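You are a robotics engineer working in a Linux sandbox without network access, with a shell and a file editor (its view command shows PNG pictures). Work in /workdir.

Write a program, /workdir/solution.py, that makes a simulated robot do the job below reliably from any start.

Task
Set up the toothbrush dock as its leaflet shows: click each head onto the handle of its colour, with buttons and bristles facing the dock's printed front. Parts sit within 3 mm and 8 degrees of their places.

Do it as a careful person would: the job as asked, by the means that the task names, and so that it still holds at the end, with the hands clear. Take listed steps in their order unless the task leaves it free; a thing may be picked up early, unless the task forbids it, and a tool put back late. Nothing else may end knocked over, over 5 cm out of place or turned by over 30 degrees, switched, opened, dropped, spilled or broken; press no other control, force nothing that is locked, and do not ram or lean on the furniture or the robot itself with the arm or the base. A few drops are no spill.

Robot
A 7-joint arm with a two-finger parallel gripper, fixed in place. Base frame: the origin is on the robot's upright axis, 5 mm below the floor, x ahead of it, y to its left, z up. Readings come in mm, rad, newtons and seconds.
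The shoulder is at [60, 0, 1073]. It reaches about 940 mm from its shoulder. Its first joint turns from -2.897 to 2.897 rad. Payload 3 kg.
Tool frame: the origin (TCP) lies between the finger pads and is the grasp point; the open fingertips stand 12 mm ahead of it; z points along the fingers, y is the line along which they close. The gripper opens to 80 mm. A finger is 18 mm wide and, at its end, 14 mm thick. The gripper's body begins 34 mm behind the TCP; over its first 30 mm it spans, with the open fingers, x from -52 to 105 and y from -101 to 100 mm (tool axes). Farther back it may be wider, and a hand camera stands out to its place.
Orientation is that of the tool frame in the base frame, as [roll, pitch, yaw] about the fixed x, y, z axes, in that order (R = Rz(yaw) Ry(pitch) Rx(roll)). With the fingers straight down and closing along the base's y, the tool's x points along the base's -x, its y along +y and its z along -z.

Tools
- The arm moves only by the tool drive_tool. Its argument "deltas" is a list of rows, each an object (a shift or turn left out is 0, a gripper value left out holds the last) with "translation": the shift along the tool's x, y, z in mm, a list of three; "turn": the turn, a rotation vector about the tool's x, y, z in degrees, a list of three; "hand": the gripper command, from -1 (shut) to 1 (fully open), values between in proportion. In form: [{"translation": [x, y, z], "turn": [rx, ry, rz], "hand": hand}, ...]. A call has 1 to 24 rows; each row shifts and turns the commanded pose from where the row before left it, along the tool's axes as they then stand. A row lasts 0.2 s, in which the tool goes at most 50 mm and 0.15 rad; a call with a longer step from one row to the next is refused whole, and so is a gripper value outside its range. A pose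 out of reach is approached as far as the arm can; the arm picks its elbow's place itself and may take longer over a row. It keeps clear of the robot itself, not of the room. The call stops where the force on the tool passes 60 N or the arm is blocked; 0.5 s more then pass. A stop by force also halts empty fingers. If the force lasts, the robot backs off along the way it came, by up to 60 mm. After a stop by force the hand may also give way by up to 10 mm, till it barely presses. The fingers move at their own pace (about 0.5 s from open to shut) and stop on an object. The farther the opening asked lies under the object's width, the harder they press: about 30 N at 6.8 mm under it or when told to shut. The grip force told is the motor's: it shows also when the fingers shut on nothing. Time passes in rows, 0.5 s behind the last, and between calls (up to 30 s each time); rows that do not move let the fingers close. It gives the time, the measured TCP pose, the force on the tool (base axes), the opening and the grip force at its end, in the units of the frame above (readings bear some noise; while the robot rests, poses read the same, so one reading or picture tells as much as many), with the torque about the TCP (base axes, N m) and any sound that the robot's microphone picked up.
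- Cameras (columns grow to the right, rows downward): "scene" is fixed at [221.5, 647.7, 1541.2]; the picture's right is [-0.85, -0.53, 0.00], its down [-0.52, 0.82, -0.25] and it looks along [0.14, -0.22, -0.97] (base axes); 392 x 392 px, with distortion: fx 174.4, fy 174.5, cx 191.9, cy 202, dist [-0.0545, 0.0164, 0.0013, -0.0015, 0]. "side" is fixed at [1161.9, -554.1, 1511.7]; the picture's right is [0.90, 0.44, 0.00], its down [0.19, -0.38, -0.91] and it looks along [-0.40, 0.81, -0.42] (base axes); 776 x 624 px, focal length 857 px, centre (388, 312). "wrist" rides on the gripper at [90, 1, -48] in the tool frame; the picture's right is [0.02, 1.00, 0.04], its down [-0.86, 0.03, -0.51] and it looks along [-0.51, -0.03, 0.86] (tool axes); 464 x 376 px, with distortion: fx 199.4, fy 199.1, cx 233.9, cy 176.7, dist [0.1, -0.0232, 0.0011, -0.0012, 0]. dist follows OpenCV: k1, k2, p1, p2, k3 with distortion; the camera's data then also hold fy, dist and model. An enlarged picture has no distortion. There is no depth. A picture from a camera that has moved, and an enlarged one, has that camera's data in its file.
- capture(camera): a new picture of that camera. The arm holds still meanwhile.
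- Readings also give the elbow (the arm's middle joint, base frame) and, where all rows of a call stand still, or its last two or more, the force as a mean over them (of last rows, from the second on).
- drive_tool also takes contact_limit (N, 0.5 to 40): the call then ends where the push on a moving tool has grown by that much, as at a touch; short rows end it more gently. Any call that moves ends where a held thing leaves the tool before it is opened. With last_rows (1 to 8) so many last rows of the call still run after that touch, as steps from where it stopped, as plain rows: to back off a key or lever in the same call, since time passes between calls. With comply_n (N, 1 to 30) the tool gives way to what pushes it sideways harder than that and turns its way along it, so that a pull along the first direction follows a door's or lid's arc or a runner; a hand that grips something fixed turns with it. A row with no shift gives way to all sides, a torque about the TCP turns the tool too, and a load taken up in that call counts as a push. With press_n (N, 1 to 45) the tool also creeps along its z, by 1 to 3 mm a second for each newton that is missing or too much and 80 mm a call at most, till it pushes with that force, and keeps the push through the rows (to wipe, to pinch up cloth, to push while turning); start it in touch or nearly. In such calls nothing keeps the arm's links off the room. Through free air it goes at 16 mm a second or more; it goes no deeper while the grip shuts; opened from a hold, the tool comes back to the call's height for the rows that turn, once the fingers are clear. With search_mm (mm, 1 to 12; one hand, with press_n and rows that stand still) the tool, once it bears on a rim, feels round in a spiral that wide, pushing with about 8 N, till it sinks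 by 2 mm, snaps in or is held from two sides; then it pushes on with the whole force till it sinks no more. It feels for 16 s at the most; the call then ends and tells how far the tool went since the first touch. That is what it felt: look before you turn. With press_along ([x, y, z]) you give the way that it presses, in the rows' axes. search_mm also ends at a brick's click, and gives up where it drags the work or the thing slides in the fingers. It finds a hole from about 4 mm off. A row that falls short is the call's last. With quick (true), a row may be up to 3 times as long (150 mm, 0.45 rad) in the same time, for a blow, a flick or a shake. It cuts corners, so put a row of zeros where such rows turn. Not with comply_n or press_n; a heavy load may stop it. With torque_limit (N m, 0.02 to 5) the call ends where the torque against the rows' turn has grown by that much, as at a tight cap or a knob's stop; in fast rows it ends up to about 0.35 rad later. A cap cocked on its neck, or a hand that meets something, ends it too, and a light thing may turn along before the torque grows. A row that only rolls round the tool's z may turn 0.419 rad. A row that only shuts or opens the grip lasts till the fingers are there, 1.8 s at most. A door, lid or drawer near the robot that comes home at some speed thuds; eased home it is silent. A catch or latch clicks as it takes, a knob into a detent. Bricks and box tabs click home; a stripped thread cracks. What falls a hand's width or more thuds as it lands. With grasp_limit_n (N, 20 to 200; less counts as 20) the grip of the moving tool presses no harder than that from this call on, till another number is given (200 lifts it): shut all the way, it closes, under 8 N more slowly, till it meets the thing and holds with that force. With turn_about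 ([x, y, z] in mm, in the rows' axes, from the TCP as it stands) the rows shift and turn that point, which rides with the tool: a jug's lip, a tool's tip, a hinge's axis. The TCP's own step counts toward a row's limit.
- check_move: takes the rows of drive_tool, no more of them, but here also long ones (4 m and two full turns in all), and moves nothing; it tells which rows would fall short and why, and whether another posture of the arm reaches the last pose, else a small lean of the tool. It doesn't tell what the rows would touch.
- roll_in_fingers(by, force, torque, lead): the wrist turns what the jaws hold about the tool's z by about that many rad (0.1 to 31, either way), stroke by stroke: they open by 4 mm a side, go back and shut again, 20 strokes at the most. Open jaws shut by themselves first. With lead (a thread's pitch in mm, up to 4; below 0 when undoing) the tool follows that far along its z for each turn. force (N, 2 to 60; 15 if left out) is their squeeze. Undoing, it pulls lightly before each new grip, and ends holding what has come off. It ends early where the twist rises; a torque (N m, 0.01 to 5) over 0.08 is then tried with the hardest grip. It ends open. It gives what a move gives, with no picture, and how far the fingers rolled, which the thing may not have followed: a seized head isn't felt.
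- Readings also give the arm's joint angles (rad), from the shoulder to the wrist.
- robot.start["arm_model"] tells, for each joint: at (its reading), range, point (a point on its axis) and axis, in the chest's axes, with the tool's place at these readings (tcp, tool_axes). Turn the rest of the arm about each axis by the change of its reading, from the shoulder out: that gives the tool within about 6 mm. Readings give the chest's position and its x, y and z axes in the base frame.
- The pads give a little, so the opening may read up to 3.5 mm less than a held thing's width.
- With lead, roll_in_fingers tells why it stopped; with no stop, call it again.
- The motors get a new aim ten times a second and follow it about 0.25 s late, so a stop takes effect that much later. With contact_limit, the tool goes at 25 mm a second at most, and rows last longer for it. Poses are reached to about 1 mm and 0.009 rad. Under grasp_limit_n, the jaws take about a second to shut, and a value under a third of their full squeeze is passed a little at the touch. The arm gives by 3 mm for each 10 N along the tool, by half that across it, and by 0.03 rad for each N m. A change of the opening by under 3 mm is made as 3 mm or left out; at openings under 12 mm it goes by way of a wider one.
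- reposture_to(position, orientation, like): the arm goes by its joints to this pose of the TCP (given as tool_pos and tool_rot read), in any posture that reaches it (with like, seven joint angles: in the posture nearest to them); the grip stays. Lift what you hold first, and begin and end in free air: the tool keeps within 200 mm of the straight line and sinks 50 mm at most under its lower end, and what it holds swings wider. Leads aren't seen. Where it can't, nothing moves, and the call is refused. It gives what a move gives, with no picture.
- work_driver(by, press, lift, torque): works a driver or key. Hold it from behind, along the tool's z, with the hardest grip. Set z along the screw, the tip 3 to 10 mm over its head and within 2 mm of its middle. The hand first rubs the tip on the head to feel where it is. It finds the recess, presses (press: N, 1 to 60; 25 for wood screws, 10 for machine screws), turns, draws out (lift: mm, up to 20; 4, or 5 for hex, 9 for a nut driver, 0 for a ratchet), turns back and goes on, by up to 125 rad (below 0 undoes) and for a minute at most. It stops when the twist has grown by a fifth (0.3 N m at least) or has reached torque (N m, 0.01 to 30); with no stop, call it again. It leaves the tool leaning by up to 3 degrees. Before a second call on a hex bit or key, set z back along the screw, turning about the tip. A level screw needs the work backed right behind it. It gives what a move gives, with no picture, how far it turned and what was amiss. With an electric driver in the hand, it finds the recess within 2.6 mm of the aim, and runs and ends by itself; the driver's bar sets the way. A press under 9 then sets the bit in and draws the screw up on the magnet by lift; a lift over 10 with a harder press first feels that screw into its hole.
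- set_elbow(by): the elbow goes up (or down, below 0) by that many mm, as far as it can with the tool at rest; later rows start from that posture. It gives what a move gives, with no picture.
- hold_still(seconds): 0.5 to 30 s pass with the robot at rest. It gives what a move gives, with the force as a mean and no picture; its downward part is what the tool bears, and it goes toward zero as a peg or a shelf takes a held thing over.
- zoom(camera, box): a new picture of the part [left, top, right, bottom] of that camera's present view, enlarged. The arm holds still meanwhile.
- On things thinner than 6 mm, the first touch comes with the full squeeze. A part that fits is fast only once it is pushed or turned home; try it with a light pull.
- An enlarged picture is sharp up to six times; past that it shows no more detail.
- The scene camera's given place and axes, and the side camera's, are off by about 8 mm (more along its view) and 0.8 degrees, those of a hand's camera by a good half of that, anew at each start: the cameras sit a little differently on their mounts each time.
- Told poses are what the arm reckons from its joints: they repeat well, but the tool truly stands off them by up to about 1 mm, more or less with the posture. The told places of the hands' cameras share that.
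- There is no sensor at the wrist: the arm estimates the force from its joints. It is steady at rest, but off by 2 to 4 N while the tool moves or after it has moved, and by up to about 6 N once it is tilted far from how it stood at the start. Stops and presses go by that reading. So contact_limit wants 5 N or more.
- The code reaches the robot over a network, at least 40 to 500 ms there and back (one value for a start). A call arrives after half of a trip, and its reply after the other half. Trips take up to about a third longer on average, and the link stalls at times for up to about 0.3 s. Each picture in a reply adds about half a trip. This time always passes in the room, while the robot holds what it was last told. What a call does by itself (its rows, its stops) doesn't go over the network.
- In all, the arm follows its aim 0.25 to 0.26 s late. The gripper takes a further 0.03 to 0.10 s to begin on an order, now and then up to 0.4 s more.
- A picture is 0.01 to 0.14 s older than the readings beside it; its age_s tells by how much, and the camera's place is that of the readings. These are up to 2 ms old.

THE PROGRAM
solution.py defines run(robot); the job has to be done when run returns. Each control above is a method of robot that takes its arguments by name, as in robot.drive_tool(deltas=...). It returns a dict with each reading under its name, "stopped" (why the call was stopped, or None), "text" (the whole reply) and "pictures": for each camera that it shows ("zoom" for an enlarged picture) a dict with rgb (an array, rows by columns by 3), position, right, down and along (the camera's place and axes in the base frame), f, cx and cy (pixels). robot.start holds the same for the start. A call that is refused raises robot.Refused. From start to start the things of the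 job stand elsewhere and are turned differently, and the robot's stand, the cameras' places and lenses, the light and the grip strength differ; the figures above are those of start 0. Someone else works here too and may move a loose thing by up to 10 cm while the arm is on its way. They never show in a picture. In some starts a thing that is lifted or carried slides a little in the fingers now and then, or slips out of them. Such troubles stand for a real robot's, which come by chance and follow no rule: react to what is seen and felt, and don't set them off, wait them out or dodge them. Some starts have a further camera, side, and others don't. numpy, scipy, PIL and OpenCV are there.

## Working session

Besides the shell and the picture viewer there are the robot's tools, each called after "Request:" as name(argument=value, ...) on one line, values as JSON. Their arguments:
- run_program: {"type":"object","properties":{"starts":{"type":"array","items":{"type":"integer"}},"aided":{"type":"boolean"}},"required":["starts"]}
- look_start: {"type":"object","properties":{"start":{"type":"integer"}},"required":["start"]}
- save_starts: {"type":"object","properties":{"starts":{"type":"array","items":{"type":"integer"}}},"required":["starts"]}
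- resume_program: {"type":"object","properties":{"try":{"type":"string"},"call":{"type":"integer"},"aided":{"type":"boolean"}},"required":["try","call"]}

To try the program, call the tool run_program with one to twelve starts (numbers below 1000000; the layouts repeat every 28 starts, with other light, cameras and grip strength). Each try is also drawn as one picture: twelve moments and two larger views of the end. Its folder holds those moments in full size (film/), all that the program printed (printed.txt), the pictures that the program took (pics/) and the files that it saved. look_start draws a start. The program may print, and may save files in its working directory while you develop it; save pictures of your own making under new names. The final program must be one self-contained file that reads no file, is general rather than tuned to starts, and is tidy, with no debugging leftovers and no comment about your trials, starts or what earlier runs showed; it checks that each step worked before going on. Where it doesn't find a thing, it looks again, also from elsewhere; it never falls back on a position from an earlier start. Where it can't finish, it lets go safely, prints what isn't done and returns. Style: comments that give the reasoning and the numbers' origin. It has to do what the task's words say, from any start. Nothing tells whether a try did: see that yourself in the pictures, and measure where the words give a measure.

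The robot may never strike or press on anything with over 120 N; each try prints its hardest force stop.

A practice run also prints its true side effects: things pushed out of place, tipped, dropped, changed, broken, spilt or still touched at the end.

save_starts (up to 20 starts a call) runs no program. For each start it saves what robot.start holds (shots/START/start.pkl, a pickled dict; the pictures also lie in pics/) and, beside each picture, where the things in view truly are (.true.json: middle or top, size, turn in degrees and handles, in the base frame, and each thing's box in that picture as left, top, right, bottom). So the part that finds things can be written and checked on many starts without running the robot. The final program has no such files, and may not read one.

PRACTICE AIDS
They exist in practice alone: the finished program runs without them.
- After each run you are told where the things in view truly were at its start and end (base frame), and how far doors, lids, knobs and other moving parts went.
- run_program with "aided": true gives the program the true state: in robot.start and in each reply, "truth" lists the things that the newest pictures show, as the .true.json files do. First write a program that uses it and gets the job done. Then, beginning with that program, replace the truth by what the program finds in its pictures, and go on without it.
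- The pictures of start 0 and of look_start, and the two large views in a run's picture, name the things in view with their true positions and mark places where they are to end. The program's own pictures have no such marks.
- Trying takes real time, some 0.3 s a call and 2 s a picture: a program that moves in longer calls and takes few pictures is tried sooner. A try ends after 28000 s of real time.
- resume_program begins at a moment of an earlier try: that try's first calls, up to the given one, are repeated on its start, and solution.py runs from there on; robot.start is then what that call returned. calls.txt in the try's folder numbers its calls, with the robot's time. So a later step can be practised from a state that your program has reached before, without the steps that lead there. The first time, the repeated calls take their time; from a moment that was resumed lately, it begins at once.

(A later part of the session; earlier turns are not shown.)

```bash
cd /workdir && cat src/s10_core.py src/s20_shape.py src/s25_models.py src/s30_view.py
```

```text
"""Sets up the toothbrush dock in the order of its leaflet.

    2. the two yellow spare heads onto their pegs, bristles to the front
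    3. the clear cover over them
    4. toothpaste, floss and cup into their holders
    5. each handle into the socket of its colour, buttons to the front
    6. each coloured head clicked onto its handle, bristles to the front

All measuring is done with the hand camera, by fitting models of the parts to the edges in its
pictures. The dock serves to calibrate that camera, and sidesteps of it give a relief of whatever
else stands on the counter. The seats have under a millimetre of play, so each part is measured
again in the fingers, in one picture with its seat, and is then lowered by feel. Every step of the
leaflet is inspected before the next begins. A part that has been moved, or has slipped out of the
fingers, is looked for, stood up if it lies, and placed anew.

Lengths are in mm, forces in N and angles in degrees, unless a comment says rad.
"""

import contextlib
import copy
import dataclasses
import functools
import itertools

import cv2
import numpy as np
from scipy.spatial import cKDTree
from scipy.spatial.transform import Rotation

UP = np.array([0.0, 0.0, 1.0])
NOTHING = np.zeros((0, 3))    # an empty cloud of points


# ----------------------------------------------------------------------------
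# Poses: 4 x 4 matrices, in mm
# ----------------------------------------------------------------------------

def pose(place=(0, 0, 0), axes=None):
    T = np.eye(4)
    T[:3, 3] = place
    if axes is not None:
        T[:3, :3] = axes
    return T


def turn(axis, degrees):
    return pose(axes=Rotation.from_euler(axis, degrees, degrees=True).as_matrix())


def standing(place, yaw):
    return pose(place) @ turn('z', yaw)


def twist(six):
    """The pose given by a shift and a rotation vector."""
    return pose(six[:3], Rotation.from_rotvec(six[3:6]).as_matrix())


def untwist(T):
    return np.r_[T[:3, 3], Rotation.from_matrix(T[:3, :3]).as_rotvec()]


def inverse(T):
    return pose(-T[:3, :3].T @ T[:3, 3], T[:3, :3].T)


def carry(T, points):
    return np.asarray(points, float) @ T[:3, :3].T + T[:3, 3]


def shifted(T, shift):
    return pose(shift) @ T


def heading(vector):
    return np.degrees(np.arctan2(vector[1], vector[0]))


def wrap(degrees, period=360.0):
    return (degrees + period / 2) % period - period / 2


def lean(T):
    """Degrees between a pose's z and the upright."""
    return np.degrees(np.arccos(np.clip(T[2, 2], -1, 1)))


def norm(vectors):
    return np.linalg.norm(vectors, axis=-1)


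def unit(vectors):
    return vectors / np.maximum(norm(vectors), 1e-9)[..., None]


# ----------------------------------------------------------------------------
# Shapes: skins stretched over rings of points
# ----------------------------------------------------------------------------

def oval(rx, ry, z, count=32):
    angle = np.arange(count) * 2 * np.pi / count
    return np.c_[rx * np.cos(angle), ry * np.sin(angle), np.full(count, float(z))]


def oblong(hx, hy, z, corner=0.0):
    """A rectangle by its half sizes, with corners of the given radius."""
    steps = (0, 30, 60, 90) if corner else (0,)
    return np.array([[sx * (hx - corner) + corner * np.cos(np.radians(90 * k + a)),
                      sy * (hy - corner) + corner * np.sin(np.radians(90 * k + a)), z]
                     for k, (sx, sy) in enumerate(((1, 1), (-1, 1), (-1, -1), (1, -1)))
                     for a in steps])


def lathe(profile, at=(0, 0, 0), count=32):
    """Rings of a round thing from (radius, height) pairs: up the outside, then inward."""
    return np.array([oval(r, r, z, count) for r, z in profile]) + at


def block(profile, at=(0, 0, 0)):
    return np.array([oblong(*level) for level in profile]) + at


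def spread_over(quad, spacing=3.0):
    a, b, c, d = quad
    across, along = (int(max(norm(u), norm(v)) / spacing) + 2 for u, v in ((b - a, c - d), (d - a, c - b)))
    return np.linspace(np.linspace(a, b, across), np.linspace(d, c, across), along).reshape(-1, 3)


def thinned(points, cell):
    return points[np.unique(np.round(points / cell), axis=0, return_index=True)[1]]


class Shape:
    """Skins, each (paint, rings), kept as faces that hide things and as points on edges.

    A paint, one for the skin or one for each ring, tells what an edge has to look like: a plastic's
    colour ends there, or something 'light' does, or 'any' change will do, or it is 'unused'."""

    def __init__(self, *skins, spacing=1.5, creases=False, front=()):
        self.front = np.reshape(front, (-1, 3))    # points on the white mark that tells the front
        quads, marks = [], []
        for paint, rings in skins:
            ahead = np.roll(rings, -1, axis=1)
            normal = unit(np.cross(ahead[1:] - rings[:-1], rings[1:] - ahead[:-1]))
            quads.append(np.stack([rings[:-1], ahead[:-1], ahead[1:], rings[1:]], 2).reshape(-1, 4, 3))
            # Past an open end there is no face; the end itself is a border of the paint.
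            nothing = np.zeros_like(normal[:1])
            below, above = np.r_[nothing, normal], np.r_[normal, nothing]
            outward = below + above
            outward[0], outward[-1] = rings[0] - rings[1], rings[-1] - rings[-2]
            beside = np.roll(normal, 1, axis=1)
            paints = np.repeat(np.full(len(rings), paint, object), rings.shape[1])
            for edges in ((rings, ahead, below, above, outward),
                          (rings[:-1], rings[1:], beside, normal, beside + normal)):
                a, b, one, other, out = (e.reshape(-1, 3) for e in edges)
                count = np.ceil(norm(b - a) / spacing - 0.05).astype(int)
                k = np.repeat(np.arange(len(a)), count)
                share = (np.arange(len(k)) - (np.cumsum(count) - count)[k] + 0.5) / count[k]
                marks.append((a[k] + share[:, None] * (b - a)[k], unit(b - a)[k], one[k], other[k],
                              unit(out)[k], paints[k]))
        self.quads = np.concatenate(quads)
        self.points, self.along, self.one, self.other, self.outward, self.paint = (
            np.concatenate(column) for column in zip(*marks))
        self.crease = (np.sum(self.one * self.other, 1) < 0.5) & creases
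        self.low, self.high = self.points.min(0), self.points.max(0)
        cloud = np.concatenate([self.points, *map(spread_over, self.quads)])
        outer_first = np.argsort(-np.max(abs(cloud[:, :2]) / self.high[:2], 1), kind='stable')
        self.cloud = thinned(cloud[outer_first], 3)

    def outline(self, eye):
        """Indices of the edge points that show as a contour from eye (own frame)."""
        sight = eye - self.points
        one, other = np.sum(sight * self.one, 1) > 0, np.sum(sight * self.other, 1) > 0
        return np.flatnonzero((one != other) | (one & self.crease))


class Body:
    """A shape at a pose and a scale."""

    def __init__(self, shape, T=None, scale=1.0):
        self.shape, self.T, self.scale = shape, T, scale

    def at(self, points):
        return carry(self.T, np.asarray(points, float) * self.scale)

    def own(self, points):
        return carry(inverse(self.T), points) / self.scale

    def moved(self, T, growth=0.0):
        twin = copy.copy(self)
        twin.T, twin.scale = T, self.scale * (1 + growth)
        return twin

    def on_origin(self, T):
        """The body turned as T is, resting on the level z = 0 with its middle over the origin."""
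        turned = self.moved(T)
        return self.moved(shifted(T, -np.r_[turned.middle()[:2], turned.cloud()[:, 2].min()]))

    def upending(self):
        """The half turn, in its own frame, that swaps its foot and its top."""
        return pose(UP * self.shape.high[2] * self.scale) @ turn('y', 180)

    def cloud(self):
        return self.at(self.shape.cloud)

    def middle(self):
        return self.at((self.shape.low + self.shape.high) / 2)

    def corners(self):
        return self.at(list(itertools.product(*zip(self.shape.low, self.shape.high))))


# ----------------------------------------------------------------------------
# The product, measured from enlarged pictures for a dock 310 mm long. The whole
# set shares one scale, which is measured anew in each run. Every frame has its
# origin under the thing's middle, z up, and the front toward -y.
# ----------------------------------------------------------------------------

PLATE = 20.0       # the dock's top
TRAY_FLOOR = 4.0   # the tray's floor over the counter


def collar(x, y, inner, outer, top, foot=PLATE):
    return lathe([(outer, foot), (outer, top - 0.6), (outer - 0.6, top), (inner + 0.6, top),
                  (inner, top - 0.6), (inner, foot)], (x, y, 0), 48)


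def facing_front(profile, height):
    """Rings of a round thing whose axis points to the front at this height."""
    return carry(pose((0, 0, height)) @ turn('x', 90), lathe(profile, count=24))


DOCK = Shape(
    ('unused', block([(155, 55, 0), (155, 55, PLATE), (0, 0, PLATE)])),
    ('light', collar(-112, 0, 25.5, 29.5, 28)),
    ('teal', collar(-45, 10, 14.7, 19, 42)),
    ('pink', collar(10, 10, 14.7, 19, 42)),
    ('light', collar(128, -22, 13.7, 17, 34)),
    ('light', block([(23.8, 12.8, PLATE), (23.8, 12.8, 29.2), (23, 12, 30), (20.6, 9.6, 30),
                     (19.8, 8.8, 29.2), (19.8, 8.8, PLATE)], (62, -33, 0))),
    ('light', block([(24.9, 12.9, PLATE), (24.9, 12.9, 26.5), (23.9, 11.9, 28), (0, 0, 28)], (76, 24, 0))),
    *[('any', lathe([(2.35, 28), (2.35, 44), (1.2, 46), (0, 46)], (x, 24, 0), 16)) for x in (64, 88)],
    spacing=3)


def floor_at(points):
    """The height on which a thing stands at these places of the dock's frame."""
    return np.where(np.all(abs(points[..., :2]) < DOCK.high[:2], -1), PLATE, TRAY_FLOOR)


# The tray's rings hold the handles and the tube upright.
RINGS = np.array([(-106, 50, TRAY_FLOOR), (-44, 50, TRAY_FLOOR), (114, -48, TRAY_FLOOR)])
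TRAY = Shape(
    ('any', block([(140, 90, 0, 12), (140, 90, 6.5, 12), (137.5, 87.5, 6.5, 9.5),
                   (137.5, 87.5, TRAY_FLOOR, 9.5), (0.1, 0.1, TRAY_FLOOR, 0.1)])),
    *[('any', collar(x, y, 14.7, 18, 16, z)) for x, y, z in RINGS],
    *[('any', lathe([(2.4, TRAY_FLOOR), (2.4, 20), (0, 20)], (x, -52, 0), 8)) for x in (-112, -70, -28, 14)],
    spacing=3)


def head_shape(paint):
    return Shape(
        (paint, lathe([(0, 0), (6.9, 0), (7, 24), (3.6, 42), (3.2, 55)])),
        (paint, facing_front([(0, -3.5), (5.3, -3.5), (6.5, -2), (6.5, 2.7), (0, 2.7)], 60)),
        ('any', facing_front([(5.4, 2.7), (5.4, 9.3), (0, 9.3)], 60)),
        spacing=1, front=[(x, y, 60 + z) for x, z in ((-4.5, 0), (-3, 3.5), (0, 4.5), (3, 3.5), (4.5, 0))
                          for y in (-5.5, -8)])


def handle_shape(paint):
    return Shape(
        (paint, lathe([(0, 0), (12.5, 0), (14, 2), (14, 95), (12.5, 108), (9, 121), (8, 122), (0, 122)])),
        ('any', lathe([(2.5, 122), (2.5, 141.5), (1.2, 144), (0, 144)], count=16)),
        ('any', carry(pose((0, 0, 68)) @ turn('x', 90), block([(5, 22, 13), (5, 22, 14.6), (0, 0, 14.6)]))),
        front=[(x, -14.6, z) for x in (-3, 0, 3) for z in (52, 60, 68)])


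# The cup's glossy wall mirrors what is round it, so only its rim is sure to look blue.
CUP = Shape((['blue', 'any', 'blue', 'light', 'unused', 'unused'],
             lathe([(0, 0), (23.8, 0), (28.2, 72), (26.2, 72), (22, 4), (0, 4)], count=48)))
FLOSS = Shape(('orange', block([(0.1, 0.1, 0, 0.1), (16, 5, 0, 0.5), (18.2, 7.2, 0.8, 2.2), (19, 8, 3, 3),
                                (19, 8, 41, 3), (18.2, 7.2, 43.2, 2.2), (16, 5, 44, 0.5), (0.1, 0.1, 44, 0.1)])),
              front=list(itertools.product(range(-13, 14, 2), (-8, 8), (26, 30.5))))
TUBE = Shape(('any', np.array([oval(0, 0, 0), oval(13, 13, 0), oval(13.2, 13, 20), oval(13.8, 12, 38.4)])),
             ('green', np.array([oval(13.8, 12, 38.4), oval(16.9, 7.3, 72), oval(19.4, 2.3, 105.3)])),
             ('any', np.array([oval(19.4, 2.3, 105.3), oval(20, 1, 112), oval(0, 0, 112)])))
COVER = Shape(('clear', block([(26.4, 14.4, 79.5), (26.4, 14.4, 0), (27.9, 15.9, 0), (27.9, 15.9, 81.5),
                               (0, 0, 81.5)])), creases=True)

# A finger with its pad's face at y = 0, in the tool's axes; a little oversize, since it
# serves to mask what the finger hides.
FINGER = Shape(('unused', np.array([oblong(hx, (y1 - y0) / 2, z) + (0, (y0 + y1) / 2, 0) for hx, y0, y1, z in (
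    (12, 7, 27, -34), (12, 7, 27, -22), (12, 15, 27, -21.9), (10.5, 8, 17, -7.1), (10, -0.8, 16, -7),
    (10, -0.8, 16, 13), (0, 8, 8, 13))])), spacing=20)


# ----------------------------------------------------------------------------
# Pictures, and fitting shapes to their edges
# ----------------------------------------------------------------------------

# Hue, hue tolerance (degrees) and least saturation of each plastic. The tolerances
# leave room for a colour cast yet keep neighbouring hues and pale stone apart.
HUES = {'yellow': (47, 14, 0.55), 'orange': (24, 14, 0.58), 'pink': (346, 23, 0.27),
        'teal': (178, 25, 0.38), 'blue': (218, 16, 0.38), 'green': (115, 28, 0.28)}


def tint(rgb, paint):
    """How deeply each pixel (values 0 to 255) has this plastic's hue; 1 at its least saturation."""
    hsv = cv2.cvtColor(np.float32(rgb), cv2.COLOR_RGB2HSV)
    hue, tolerance, saturation = HUES[paint]
    return (np.clip((tolerance - abs(wrap(hsv[..., 0] - hue))) / 6 + 0.5, 0, 1)
            * np.clip((hsv[..., 2] - 22) / 16, 0, 1) * hsv[..., 1] / saturation)


def pale(rgb):
    return rgb.min(-1) > 0.68 * rgb.max(-1)


def sample(image, uv):
    """Pixel values at an array (rows, columns, 2) of places."""
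    uv = np.float32(uv)
    return np.concatenate([cv2.remap(image, uv[k:k + 30000], None, cv2.INTER_LINEAR,
                                     borderMode=cv2.BORDER_REPLICATE)
                           for k in range(0, len(uv), 30000)])  # remap's limit on rows


class View:
    """An enlarged (hence undistorted) picture with its camera."""

    def __init__(self, picture, mount=np.eye(4), fingers=()):
        self.rgb = cv2.GaussianBlur(np.float32(picture['rgb']), (0, 0), 0.8)
        self.size = np.array(self.rgb.shape[1::-1])
        self.white = np.percentile(self.rgb.max(2), 97)
        self.f = picture['f']
        self.centre = np.array([picture['cx'], picture['cy']]) - 0.5  # told from the pixels' corner
        self.matrix = np.array([[self.f, 0, self.centre[0]], [0, self.f, self.centre[1]], [0, 0, 1]])
        self.told = pose(picture['position'],
                         np.c_[picture['right'], picture['down'], picture['along']])
        self.T = self.told @ mount
        self.fingers = list(fingers)
        self.masks = {}
        self.benefit = 0.0    # the worth of an edge that lacks the colour it should have

    @property
    def eye(self):
        return self.T[:3, 3]

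    def project(self, points, T=None):
        local = carry(inverse(self.T if T is None else T), points)
        depth = np.maximum(local[..., 2], 1.0)
        return local[..., :2] / depth[..., None] * self.f + self.centre, depth

    def ray(self, uv):
        flat = (np.asarray(uv, float) - self.centre) / self.f
        return unit(np.concatenate([flat, np.ones_like(flat[..., :1])], -1) @ self.T[:3, :3].T)

    def on_level(self, uv, z):
        ray = self.ray(uv)
        return self.eye + ray * ((z - self.eye[2]) / ray[..., 2:])

    def inside(self, uv, border=2):
        return np.all((uv >= border) & (uv <= self.size - 1 - border), -1)

    def mask(self, paint):
        if paint not in self.masks:
            self.masks[paint] = np.clip(4 * tint(self.rgb, paint) - 3.5, 0, 1)
        return self.masks[paint]

    def shows(self, points, bodies, slack=1.0):
        """Which points are in the picture and not over `slack` mm behind a body or finger."""
        uv, depth = self.project(points)
        seen = self.inside(uv) & (depth > 1)
        for body in [*bodies, *self.fingers]:
            box = self.project(body.corners())[0]
            near = np.flatnonzero(seen & np.all((uv >= box.min(0) - 1) & (uv <= box.max(0) + 1), 1))
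            if not len(near):
                continue
            quad, far = self.project(body.at(body.shape.quads))
            one, other = quad[:, 2] - quad[:, 0], quad[:, 3] - quad[:, 1]
            facing = (one[:, 0] * other[:, 1] < one[:, 1] * other[:, 0]) & (far.min(1) > 1)
            quad, far = quad[facing], far[facing]
            low, high, (u, v) = quad.min(1), quad.max(1), uv[near].T[..., None]
            i, j = np.nonzero((u >= low[:, 0]) & (u <= high[:, 0]) & (v >= low[:, 1]) & (v <= high[:, 1]))
            for triangle in ([0, 1, 2], [0, 2, 3]):
                spokes = quad[j][:, triangle] - uv[near[i], None]
                a, b = np.roll(spokes, -1, 1), np.roll(spokes, -2, 1)
                share = a[..., 1] * b[..., 0] - a[..., 0] * b[..., 1]
                hit = share.sum(1) / np.maximum((share / far[j][:, triangle]).sum(1), 1e-12)
                covers = np.all(share >= 0, 1) & (share.sum(1) > 1e-6) & (hit < depth[near[i]] - slack)
                seen[near[i[covers]]] = False
        return seen


class Edges:
    """A body's contour points in a view, each with the picture's edge found across it."""

    def __init__(self, view, body, others, reach):
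        shape = body.shape
        k = shape.outline(body.own(view.eye))
        k = k[shape.paint[k] != 'unused']
        k = k[view.shows(body.at(shape.points[k]), [body, *others])]
        uv, depth = view.project(body.at(shape.points[k]))
        along = view.project(body.at(shape.points[k] + 0.1 * shape.along[k]))[0] - uv
        out = view.project(body.at(shape.points[k] + 0.1 * shape.outward[k]))[0] - uv
        # An edge that points at the camera crowds its points: weigh them by the length shown.
        shown = np.minimum(norm(along) * depth / view.f / 0.1, 1)
        along = unit(along)
        across = along[:, ::-1] * [1, -1]
        across *= np.where(np.sum(across * out, 1) < 0, -1, 1)[:, None]
        offset, trust = np.zeros((2, len(k)))
        if len(k):
            half = int(np.clip(reach * view.f / np.median(depth), 2, 70))
            offset, trust = self.search(view, uv, along, across, half, shape.paint[k])
        self.view, self.index, self.across, self.shown = view, k, across, shown
        self.found = uv + offset[:, None] * across
        self.weight = trust * shown * view.inside(self.found)
        self.mm = depth / view.f

    @staticmethod
    def search(view, uv, along, across, half, paints):
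        """The sub-pixel offset of the best edge on each line, and how far to trust it."""
        steps = np.arange(-half - 4, half + 5)
        line = uv[:, None] + steps[None, :, None] * across[:, None]
        stretch, grain = (4.5, 3.5) if 'clear' in paints else (1.5, 6)    # faint edges, but long and straight
        lines = [sample(view.rgb, line + side * along[:, None]) for side in np.arange(-stretch, stretch + 1, 1.5)]
        rgb = np.mean(lines, 0)
        change = np.gradient(rgb, axis=1)
        slope = norm(change)
        gate = np.ones_like(slope)
        for paint in set(paints):
            rows = paints == paint
            if paint in HUES:    # the colour has to end there, though glancing light pales it first
                share = tint(rgb[rows], paint)
                inner = np.maximum(np.roll(share, 2, 1), np.roll(share, 4, 1))
                outer = np.minimum(np.roll(share, -2, 1), np.roll(share, -4, 1))
                gate[rows] = np.clip(2.5 * (1 - outer / (inner + 1e-6)), 0, 1) * np.clip(4 * inner - 2, 0, 1)
            elif paint == 'light':    # white on the dark plate
                gate[rows] = change[rows].sum(2) < 0
            elif paint == 'clear':    # the edge has to run the contour's way, within about 25 degrees
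                gate = np.clip(3 - 5 * norm(sum(lines[:3]) - sum(lines[-3:])) / 18 / (slope + 1e-6), 0, 1)
        peak = (slope >= np.roll(slope, 1, 1)) & (slope > np.roll(slope, -1, 1)) & (abs(steps) <= half)
        strength = np.maximum(gate, view.benefit) * peak * slope / (slope + grain)    # grain makes slopes of 1 to 2
        best = np.argmax(strength * (1 - 0.4 * (steps / half) ** 2), 1).clip(1, len(steps) - 2)
        rows = np.arange(len(uv))
        a, b, c = (slope[rows, best + d] for d in (-1, 0, 1))
        fine = np.clip(0.5 * (c - a) / np.maximum(2 * b - a - c, 1e-6), -0.5, 0.5)
        return steps[best] + fine, np.clip(2 * strength[rows, best] - 0.3, 0, 1)

    def misses(self, body, camera=None):
        """By how many mm each contour point misses its edge."""
        uv = self.view.project(body.at(body.shape.points[self.index]), camera)[0]
        return np.sum((uv - self.found) * self.across, 1) * self.mm


def solve(misses, weight, x, spread, tolerance, rounds=4):
    """Robust least squares; each x is expected to lie within its spread of zero."""
    for _ in range(rounds):
        miss = misses(x)
        slope = np.array([(misses(x + step) - miss) / 1e-3 for step in np.diag(spread) * 1e-3]).T
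        # Neighbouring points share their errors, so about ten of them count as one.
        w = weight / (1 + (miss / tolerance) ** 2) ** 2 / tolerance ** 2 / 10
        normal = slope.T @ (w[:, None] * slope) + np.eye(len(x))
        x = x - spread * np.linalg.solve(normal, slope.T @ (w * miss) + x / spread)
    return x


def fit(body, views, others, spread, reaches=(4, 2, 1, 0.7), frame=None):
    """The body moved onto the edges of the views.

    spread: how far it may be off in shift (3, mm), turn (3, rad) and relative scale,
    along the axes of `frame` (by default level axes through its foot)."""
    frame = pose(body.T[:3, 3]) if frame is None else frame
    spread = np.array(spread, float)
    free = np.flatnonzero(spread)

    def trial(x):
        full = np.zeros(7)
        full[free] = x
        return body.moved(frame @ twist(full) @ inverse(frame) @ body.T, full[6])

    def misses(x):
        moved = trial(x)
        return np.concatenate([e.misses(moved) for e in edges])

    x = np.zeros(len(free))
    for reach in reaches if views else ():
        edges = [Edges(view, trial(x), others, reach) for view in views]
        x = solve(misses, np.concatenate([e.weight for e in edges]), x, spread[free], 0.7 * reach)
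    return trial(x)


def tally(body, views, others, within, counted=None):
    """How many of a body's contour points have an edge of the right kind close by, and how many show."""
    met = total = 0.0
    for view in views:
        edges = Edges(view, body, others, 1.5 * within)
        shown = edges.shown if counted is None else edges.shown * counted[edges.index]
        close = abs(edges.misses(body)) < np.maximum(within, 1.2 * edges.mm)
        met += np.sum(np.minimum(2 * edges.weight, shown) * close)
        total += np.sum(shown)
    return met, total


def agreement(body, views, others, within=0.8):
    met, total = tally(body, views, others, within)
    return met / (total + 8)    # a handful of points proves nothing
```

```bash
cd /workdir && cat > ins.py <<'E'
import glob,re,collections,numpy as np,os
R=collections.defaultdict(list)
for d in sorted(glob.glob('runs/0*')):
    if d[5:8]<'022' or not os.path.exists(d+'/log.txt'): continue
    for l in open(d+'/log.txt'):
        m=re.match(r'(\d+) inspect ([a-z ]+) (\d) (\S+) (\S+) (\S+) ',l)
        if m: R[m[2]].append((float(m[4]),float(m[5]),float(m[6])))
for k,v in R.items():
    v=np.array(v); print(k,len(v),'score',np.percentile(v[:,0],[5,50]).round(2),'mm',np.percentile(v[:,1],[50,90,95]).round(1),'deg',np.percentile(v[:,2],[50,75,90,95]).round(1), 'n in 4..5', ((v[:,2]>4)&(v[:,2]<5)).sum(), '3.5..4', ((v[:,2]>3.5)&(v[:,2]<=4)).sum())
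E
python3 ins.py; cat src/s35_find.py src/s40_arm.py src/s45_eye.py
```

```text
right yellow head 38 score [0.88 0.92] mm [0.4 0.7 0.7] deg [1.  1.4 2.2 5.3] n in 4..5 0 3.5..4 0
cover 47 score [0.81 0.86] mm [1.2 1.8 1.8] deg [0.6 0.8 1.2 1.4] n in 4..5 0 3.5..4 0
toothpaste tube 39 score [0.84 0.89] mm [0.7 1.2 1.5] deg [1.1 1.4 2.2 2.4] n in 4..5 1 3.5..4 0
teal handle 39 score [0.86 0.91] mm [0.6 0.8 0.8] deg [1.5 2.  3.  3.9] n in 4..5 0 3.5..4 1
pink handle 38 score [0.78 0.87] mm [0.6 0.8 0.9] deg [ 1.3  2.8  5.6 11. ] n in 4..5 1 3.5..4 0
left yellow head 28 score [0.89 0.92] mm [0.5 0.8 1.1] deg [0.8 1.2 1.4 1.5] n in 4..5 0 3.5..4 0
floss box 34 score [0.67 0.88] mm [0.5 0.8 0.8] deg [0.3 0.4 0.6 0.6] n in 4..5 0 3.5..4 0
cup 33 score [0.9  0.93] mm [0.7 1.  1. ] deg [0.4 0.5 0.6 0.6] n in 4..5 0 3.5..4 0
teal head 16 score [0.75 0.8 ] mm [0.6 1.  1. ] deg [0.7 1.  1.3 1.5] n in 4..5 0 3.5..4 0
pink head 15 score [0.77 0.81] mm [0.7 0.9 1. ] deg [0.5 0.9 1.7 2.1] n in 4..5 0 3.5..4 0
# ----------------------------------------------------------------------------
# Finding things in pictures
# ----------------------------------------------------------------------------

SEEN = 0.55    # least agreement of a thing that is there; chance edges give up to about 0.5
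SURE = 0.75    # with this much, there is no need to look for a better match


def blobs(view, paint, least=12):
    """Middles and areas of the patches of one colour, largest first."""
    mask = cv2.morphologyEx(view.mask(paint), cv2.MORPH_CLOSE, np.ones((7, 7)))    # a lit rim is too pale to count
    _, _, stats, middles = cv2.connectedComponentsWithStats(np.uint8(mask > 0.5))
    areas = stats[:, cv2.CC_STAT_AREA]
    return [(middles[k], areas[k]) for k in 1 + np.argsort(-areas[1:])[:12] if areas[k] >= least]


def find_dock(view, scale=1.0):
    """(agreement, dock) from one view, by the pair of coloured sockets.

    One view cannot tell size from distance, so the dock's scale has to be given."""
    best = (0.0, None)
    for (pink, a), (teal, b) in itertools.product(blobs(view, 'pink'), blobs(view, 'teal')):
        rays = view.ray([pink, teal])
        gap = norm(pink - teal) / np.sqrt(max(a, b))    # 55 mm apart, about 35 mm across
        if not (0.3 < a / b < 3.3 and 0.6 < gap < 3 and rays[:, 2].max() < -0.1):
            continue
        rays /= -rays[:, 2:]
        for span, swing in itertools.product((55, 50, 60), (0, -7, 7)):    # a patch's middle is only a rough guide
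            if best[0] > SURE:
                return best
            middle = view.eye + rays.mean(0) * span * scale / norm(rays[0] - rays[1])
            T = standing(middle, heading(rays[0] - rays[1]) + swing) @ pose(np.multiply((17.5, -10, -34), scale))
            dock = fit(Body(DOCK, T, scale), [view], [], (20, 20, 30, 0, 0, 0.1, 0), (8, 5, 3, 2))
            best = max(best, (agreement(dock, [view], []), dock), key=lambda found: found[0])
    return best


def calibrate(views, dock):
    """The hand camera's true seat, and the dock, such that all views agree on the dock.

    The told seat is some 5 mm and half a degree off, far more than the seats' play."""
    def trial(x):
        return twist(x[:6]), Body(DOCK, dock.T @ twist(x[6:12]), dock.scale * (1 + x[12]))

    def misses(x):
        mount, body = trial(x)
        return np.concatenate([e.misses(body, e.view.told @ mount) for e in edges])

    edges = []
    for view in views:    # each view finds its edges by a fit of its own
        alone = fit(dock, [view], [], (10, 10, 10, 0.02, 0.02, 0.05, 0), (9, 7, 5, 3, 2, 1))
        if agreement(alone, [view], []) < 0.6:
            alone = fit(find_dock(view, dock.scale)[1] or alone, [view], [], (5, 5, 5, 0.02, 0.02, 0.02, 0))
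        if agreement(alone, [view], []) > 0.6:
            edges.append(Edges(view, alone, [], 0.8))
    if len(edges) < 4:
        raise Trouble('the dock shows in too few views to calibrate the hand camera')
    x = np.zeros(13)
    spread = np.array([5, 5, 6, 0.01, 0.01, 0.01, 20, 20, 20, 0.001, 0.001, 0.1, 0.1])
    for tolerance in (10, 3, 1):
        x = solve(misses, np.concatenate([e.weight for e in edges]), x, spread, tolerance)
    return trial(x)


# ----------------------------------------------------------------------------
# The arm
# ----------------------------------------------------------------------------

class Trouble(Exception):
    """A step did not work out; the message says how."""


def hand_pose(place, yaw, tilt=0.0):
    """Fingers down and the camera looking along `yaw`; tilt swings the fingers that way."""
    return standing(place, yaw) @ turn('y', 180 - tilt)


def straight(A, B, step=25.0):
    """Poses from A (left out) to B, at most `step` mm and 0.14 rad apart."""
    change = untwist(inverse(A) @ B)
    count = int(max(norm(change[:3]) / step, norm(change[3:]) / 0.14)) + 1
    return [A @ twist(change * share) for share in np.linspace(0, 1, count + 1)[1:]]


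def shift_of(A, B, radius):
    """About how far a thing of this radius moves between two poses."""
    return norm(untwist(inverse(A) @ B) * np.repeat((1, radius), 3))


class Arm:
    """Moves by absolute poses, and a model of what the arm can reach."""

    def __init__(self, robot):
        self.robot, self.reply = robot, robot.start
        self.aim = self.T    # rows add to the commanded pose, which differs a little from the told one
        self.held = self.grip = None    # the part in the fingers, and how they hold it
        self.load = []    # boxes round that part, in the tool's axes
        self.blocks = []    # hand poses at which the arm was blocked by something unseen
        model = robot.start['arm_model']
        joints, axes = np.array(model['point']), np.array(model['axis'])
        self.shoulder = robot.start['chest position'] + joints[0]
        self.upper, self.fore = norm(joints[3] - joints[1]), norm(joints[4] - joints[3])
        self.crank = np.arccos(unit(joints[4] - joints[3]) @ axes[4])
        hand = model['tcp'] - joints[5]
        self.hand_length = hand @ axes[6]
        self.hand_offset = norm(hand - self.hand_length * axes[6])
        self.roll_range = np.degrees(model['range'][6])

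    @property
    def T(self):
        return pose(self.reply['tool_pos'], Rotation.from_euler('xyz', self.reply['tool_rot']).as_matrix())

    @property
    def width(self):
        return self.reply['width']

    @property
    def force(self):
        return np.array(self.reply.get('mean force', self.reply['force']))

    def heard(self, *sounds):
        return any(sound in line for line in self.reply['text'].splitlines() if 'heard' in line for sound in sounds)

    def hold(self, T):
        """Notes the hand's pose in the held part's frame, and the room that the part takes up."""
        part = self.held
        self.grip.T, part.T = T, self.T @ inverse(T)
        pieces = np.array_split(part.shape.cloud[np.argsort(part.shape.cloud[:, 2])] * part.scale, 4)
        sag = max(part.shape.high[2] * part.scale - T[2, 3] - 10, 0)    # it may slide down unnoticed on the way
        pieces[0] = np.r_[pieces[0], pieces[0] - sag * UP * (not self.grip.rough)]
        self.load = [(box.min(0), box.max(0)) for box in (carry(inverse(T), piece) for piece in pieces)]

    def forget_part(self):
        self.held, self.grip, self.load = None, None, []

    def bearing(self, place):
        return heading(place - self.shoulder)

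    def wrist(self, T):
        """With the elbow up: the wrist's centre, the forearm's axis, and the way from there to the hand."""
        z = T[:3, 2]
        root = T[:3, 3] - self.hand_length * z
        forearm = unit((root - self.shoulder) * [1, 1, 0])
        for _ in range(4):
            aside = unit(forearm - (forearm @ z) * z)
            centre = root - self.hand_offset * aside
            span = centre - self.shoulder
            length = norm(span)
            corner = (self.fore ** 2 + length ** 2 - self.upper ** 2) / (2 * self.fore * length)
            rise = np.arcsin(span[2] / length) - np.arccos(np.clip(corner, -1, 1)) - self.crank
            forearm = unit(span * [1, 1, 0]) * np.cos(rise) + UP * np.sin(rise)
        return centre, forearm, aside

    def roll(self, T):
        """The last joint's angle in degrees."""
        aside, middle = self.wrist(T)[2], self.roll_range.mean()
        return middle + wrap(np.degrees(np.arctan2(aside @ T[:3, 1], -aside @ T[:3, 0])) - middle)

    def slack(self, T):
        """By how many mm the arm could stretch farther."""
        return self.upper + self.fore - 4 - norm(self.wrist(T)[0] - self.shoulder)

    def spare(self, T):
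        """Room to the nearest limit of stretch (mm) or of a wrist joint (degrees); under 0: none."""
        centre, forearm, _ = self.wrist(T)
        z, level = T[:3, 2], unit(np.cross(UP, forearm))
        return min(self.slack(T),
                   # Nearer, the arm folds up and the elbow swings out behind.
                   (centre - self.shoulder) @ unit((T[:3, 3] - self.shoulder) * [1, 1, 0]) - 240,
                   np.degrees(np.arccos(forearm @ z)) - 15,    # a straight wrist is singular
                   140 - abs(heading([z @ np.cross(level, forearm), z @ level])),    # the forearm's twist
                   np.ptp(self.roll_range) / 2 - 10 - abs(self.roll(T) - self.roll_range.mean()))

    def between(self, A, B):
        """Poses from A (left out) to B, along which the last joint turns evenly, so within its range.

        If the wrist would straighten on the way, the hand comes upright in the middle."""
        ends = []
        for T in (A, B):
            axis = np.cross(-UP, T[:3, 2])
            ends.append(np.r_[T[:3, 3], unit(axis) * np.arctan2(norm(axis), -T[2, 2]), self.roll(T)])
        change = ends[1] - ends[0]
        count = int(max(norm(change[:3]) / 20, (norm(change[3:6]) + abs(np.radians(change[6]))) / 0.1)) + 1
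        for righting in (0, 1):
            poses = []
            for share in np.linspace(0, 1, count + 1)[1:]:
                state = ends[0] + share * change
                state[3:6] *= 1 - righting * np.sin(np.pi * share)
                T = twist(state[:6]) @ hand_pose((0, 0, 0), 0)
                poses.append(T @ turn('z', state[6] - self.roll(T)))
            if all(self.wrist(T)[1] @ T[:3, 2] < np.cos(np.radians(15)) for T in poses):
                break
        return poses

    def drive(self, poses, **options):
        """One row for each pose, or more if the step is too long. Tells whether all of them ran."""
        rows = []
        for goal in poses:
            for T in straight(self.aim, goal, 45):
                step = untwist(inverse(self.aim) @ T)
                rows.append({'translation': step[:3].tolist(), 'turn': np.degrees(step[3:]).tolist()})
                self.aim = T
        for first in range(0, len(rows), 24):
            self.reply = self.robot.drive_tool(deltas=rows[first:first + 24], **options)
            if self.held:
                self.hold(self.grip.T)
            if 'blocked' in str(self.reply['stopped']):
                self.blocks.append(self.T)
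            if self.reply['stopped'] or 'out of reach' in self.reply['text']:
                self.aim = self.T
                return False
        return True

    def follow(self, poses, **options):
        if not self.drive(poses, **options):
            raise Trouble(f"a move ended early ({self.reply['stopped'] or 'out of reach'})")

    def move(self, goal):
        return self.drive(self.between(self.aim, goal))

    def go(self, goal, step=25.0, **options):
        self.follow(straight(self.aim, goal, step), **options)

    def ease(self, goal, stages=4, **options):
        """A short move through free air, in stages that even out the reckoning of the aim.

        The joints come to rest up to 0.7 mm off at the tool, anew each time, so each stage's
        miss counts only by its share of the mean."""
        for k in range(stages):
            self.aim = self.aim @ twist(untwist(inverse(self.aim) @ self.T) / (k + 1))
            self.go(shifted(goal, UP * 1.3 * (stages - 1 - k)), step=10, **options)

    def wound_up(self):
        """Whether the first joint points far away from the hand.

        While the upper arm stands upright, the first and third joints can drift against each
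        other without moving the hand. Later the first one then runs into its end."""
        return abs(np.degrees(self.reply['joint angles'][0]) - self.bearing(self.T[:3, 3])) > 75

    def unwind(self):
        """Brings the arm into the upright plane through the hand, which has to be in free air."""
        like = np.multiply(self.robot.start['joint angles'], [0, 1, 0, 1, 0, 1, 0])
        like[0] = np.radians(self.bearing(self.T[:3, 3]))
        with contextlib.suppress(self.robot.Refused):    # the posture that it has may still do
            self.reply = self.robot.reposture_to(position=list(self.reply['tool_pos']),
                                                 orientation=list(self.reply['tool_rot']), like=like.tolist())
            self.aim = self.T
        note('unwind', like, np.array(self.reply['joint angles']), self.reply['text'][-200:].replace('\n', '|'))  #D

    def jaws(self, opening, **options):
        hand = float(np.clip(opening / 40 - 1, -1, 1))
        self.reply = self.robot.drive_tool(deltas=[{'hand': hand}, {}, {}], **options)
        if self.reply['stopped']:
            self.aim = self.T
        if self.width < min(opening, 80) - 4:    # a change of under 3 mm may be left out
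            raise Trouble('the fingers did not open')


class Eye:
    """The hand camera."""

    def __init__(self, arm):
        self.arm, self.lens = arm, arm.robot.start['pictures']['wrist']
        self.seat = inverse(arm.T) @ View(self.lens).told
        self.size = np.array(self.lens['rgb'].shape[1::-1])
        self.mount = np.eye(4)    # from the told seat to the true one

    def view(self, points=None, border=4):
        """An enlarged picture round these points, or the whole field without distortion."""
        arm, low, high = self.arm, np.zeros(2), self.size
        if points is not None:
            local = carry(inverse(arm.T @ self.seat @ self.mount), points)
            flat = np.clip(local[:, :2] / np.maximum(local[:, 2:], 1), -1.4, 1.4)
            bend = 1 + self.lens['dist'][0] * norm(flat) ** 2 + self.lens['dist'][1] * norm(flat) ** 4
            uv = flat * bend[:, None] * self.lens['f'] + [self.lens['cx'], self.lens['cy']]
            # Past six times there is no more detail.
            half = self.size / 2 * np.clip(np.max((np.ptp(uv, axis=0) + 2 * border) / self.size), 1 / 6, 1)
            middle = np.clip((uv.min(0) + uv.max(0)) / 2, half, self.size - half)
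            low, high = np.maximum(middle - half, 0), np.minimum(middle + half, self.size)
        reply = arm.robot.zoom(camera='wrist', box=np.r_[low, high].tolist())
        fingers = [Body(FINGER, arm.T @ turn('z', side) @ pose((0, arm.width / 2, 0))) for side in (0, 180)]
        return View(reply['pictures']['zoom'], self.mount, fingers)

    def round_about(self, place, radius):
        """A picture that reaches this many mm to either side of a place."""
        return self.view(place + np.outer((-radius, radius), self.arm.T[:3, 1]))

    def stance(self, place, yaw, slant, distance, room, steps=()):
        """A hand pose that sees `place` along `yaw`, about `slant` degrees off the upright.

        Where that is out of reach or not free, the hand leans, backs away or lets the place
        move off the picture's middle, as little as will do. None if nothing does. The
        same has to hold for each of the steps aside from that pose."""
        out = turn('z', self.arm.bearing(place))
        changes = itertools.product(range(-25, 45, 5), range(0, 20, 5), range(0, 200, 40))
        for outward, off, back in sorted(changes, key=lambda c: abs(c[0]) + c[1] + c[2] / 8):
            T = out @ turn('y', -outward) @ inverse(out) @ hand_pose((0, 0, 0), yaw, slant - 25)
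            sight = (T @ turn('y', -25 - off))[:3, 2]    # the fingers show at 56 degrees
            T[:3, 3] = place - sight * (distance + back) - T[:3, :3] @ self.seat[:3, 3]
            poses = [T, *(T @ pose(step) for step in steps)]
            if (all(self.arm.spare(P) > 3 for P in poses)
                    and all(room.clearance(P, self.arm.width, self.arm.load) > 20 for P in poses)):
                return T
        return None
```

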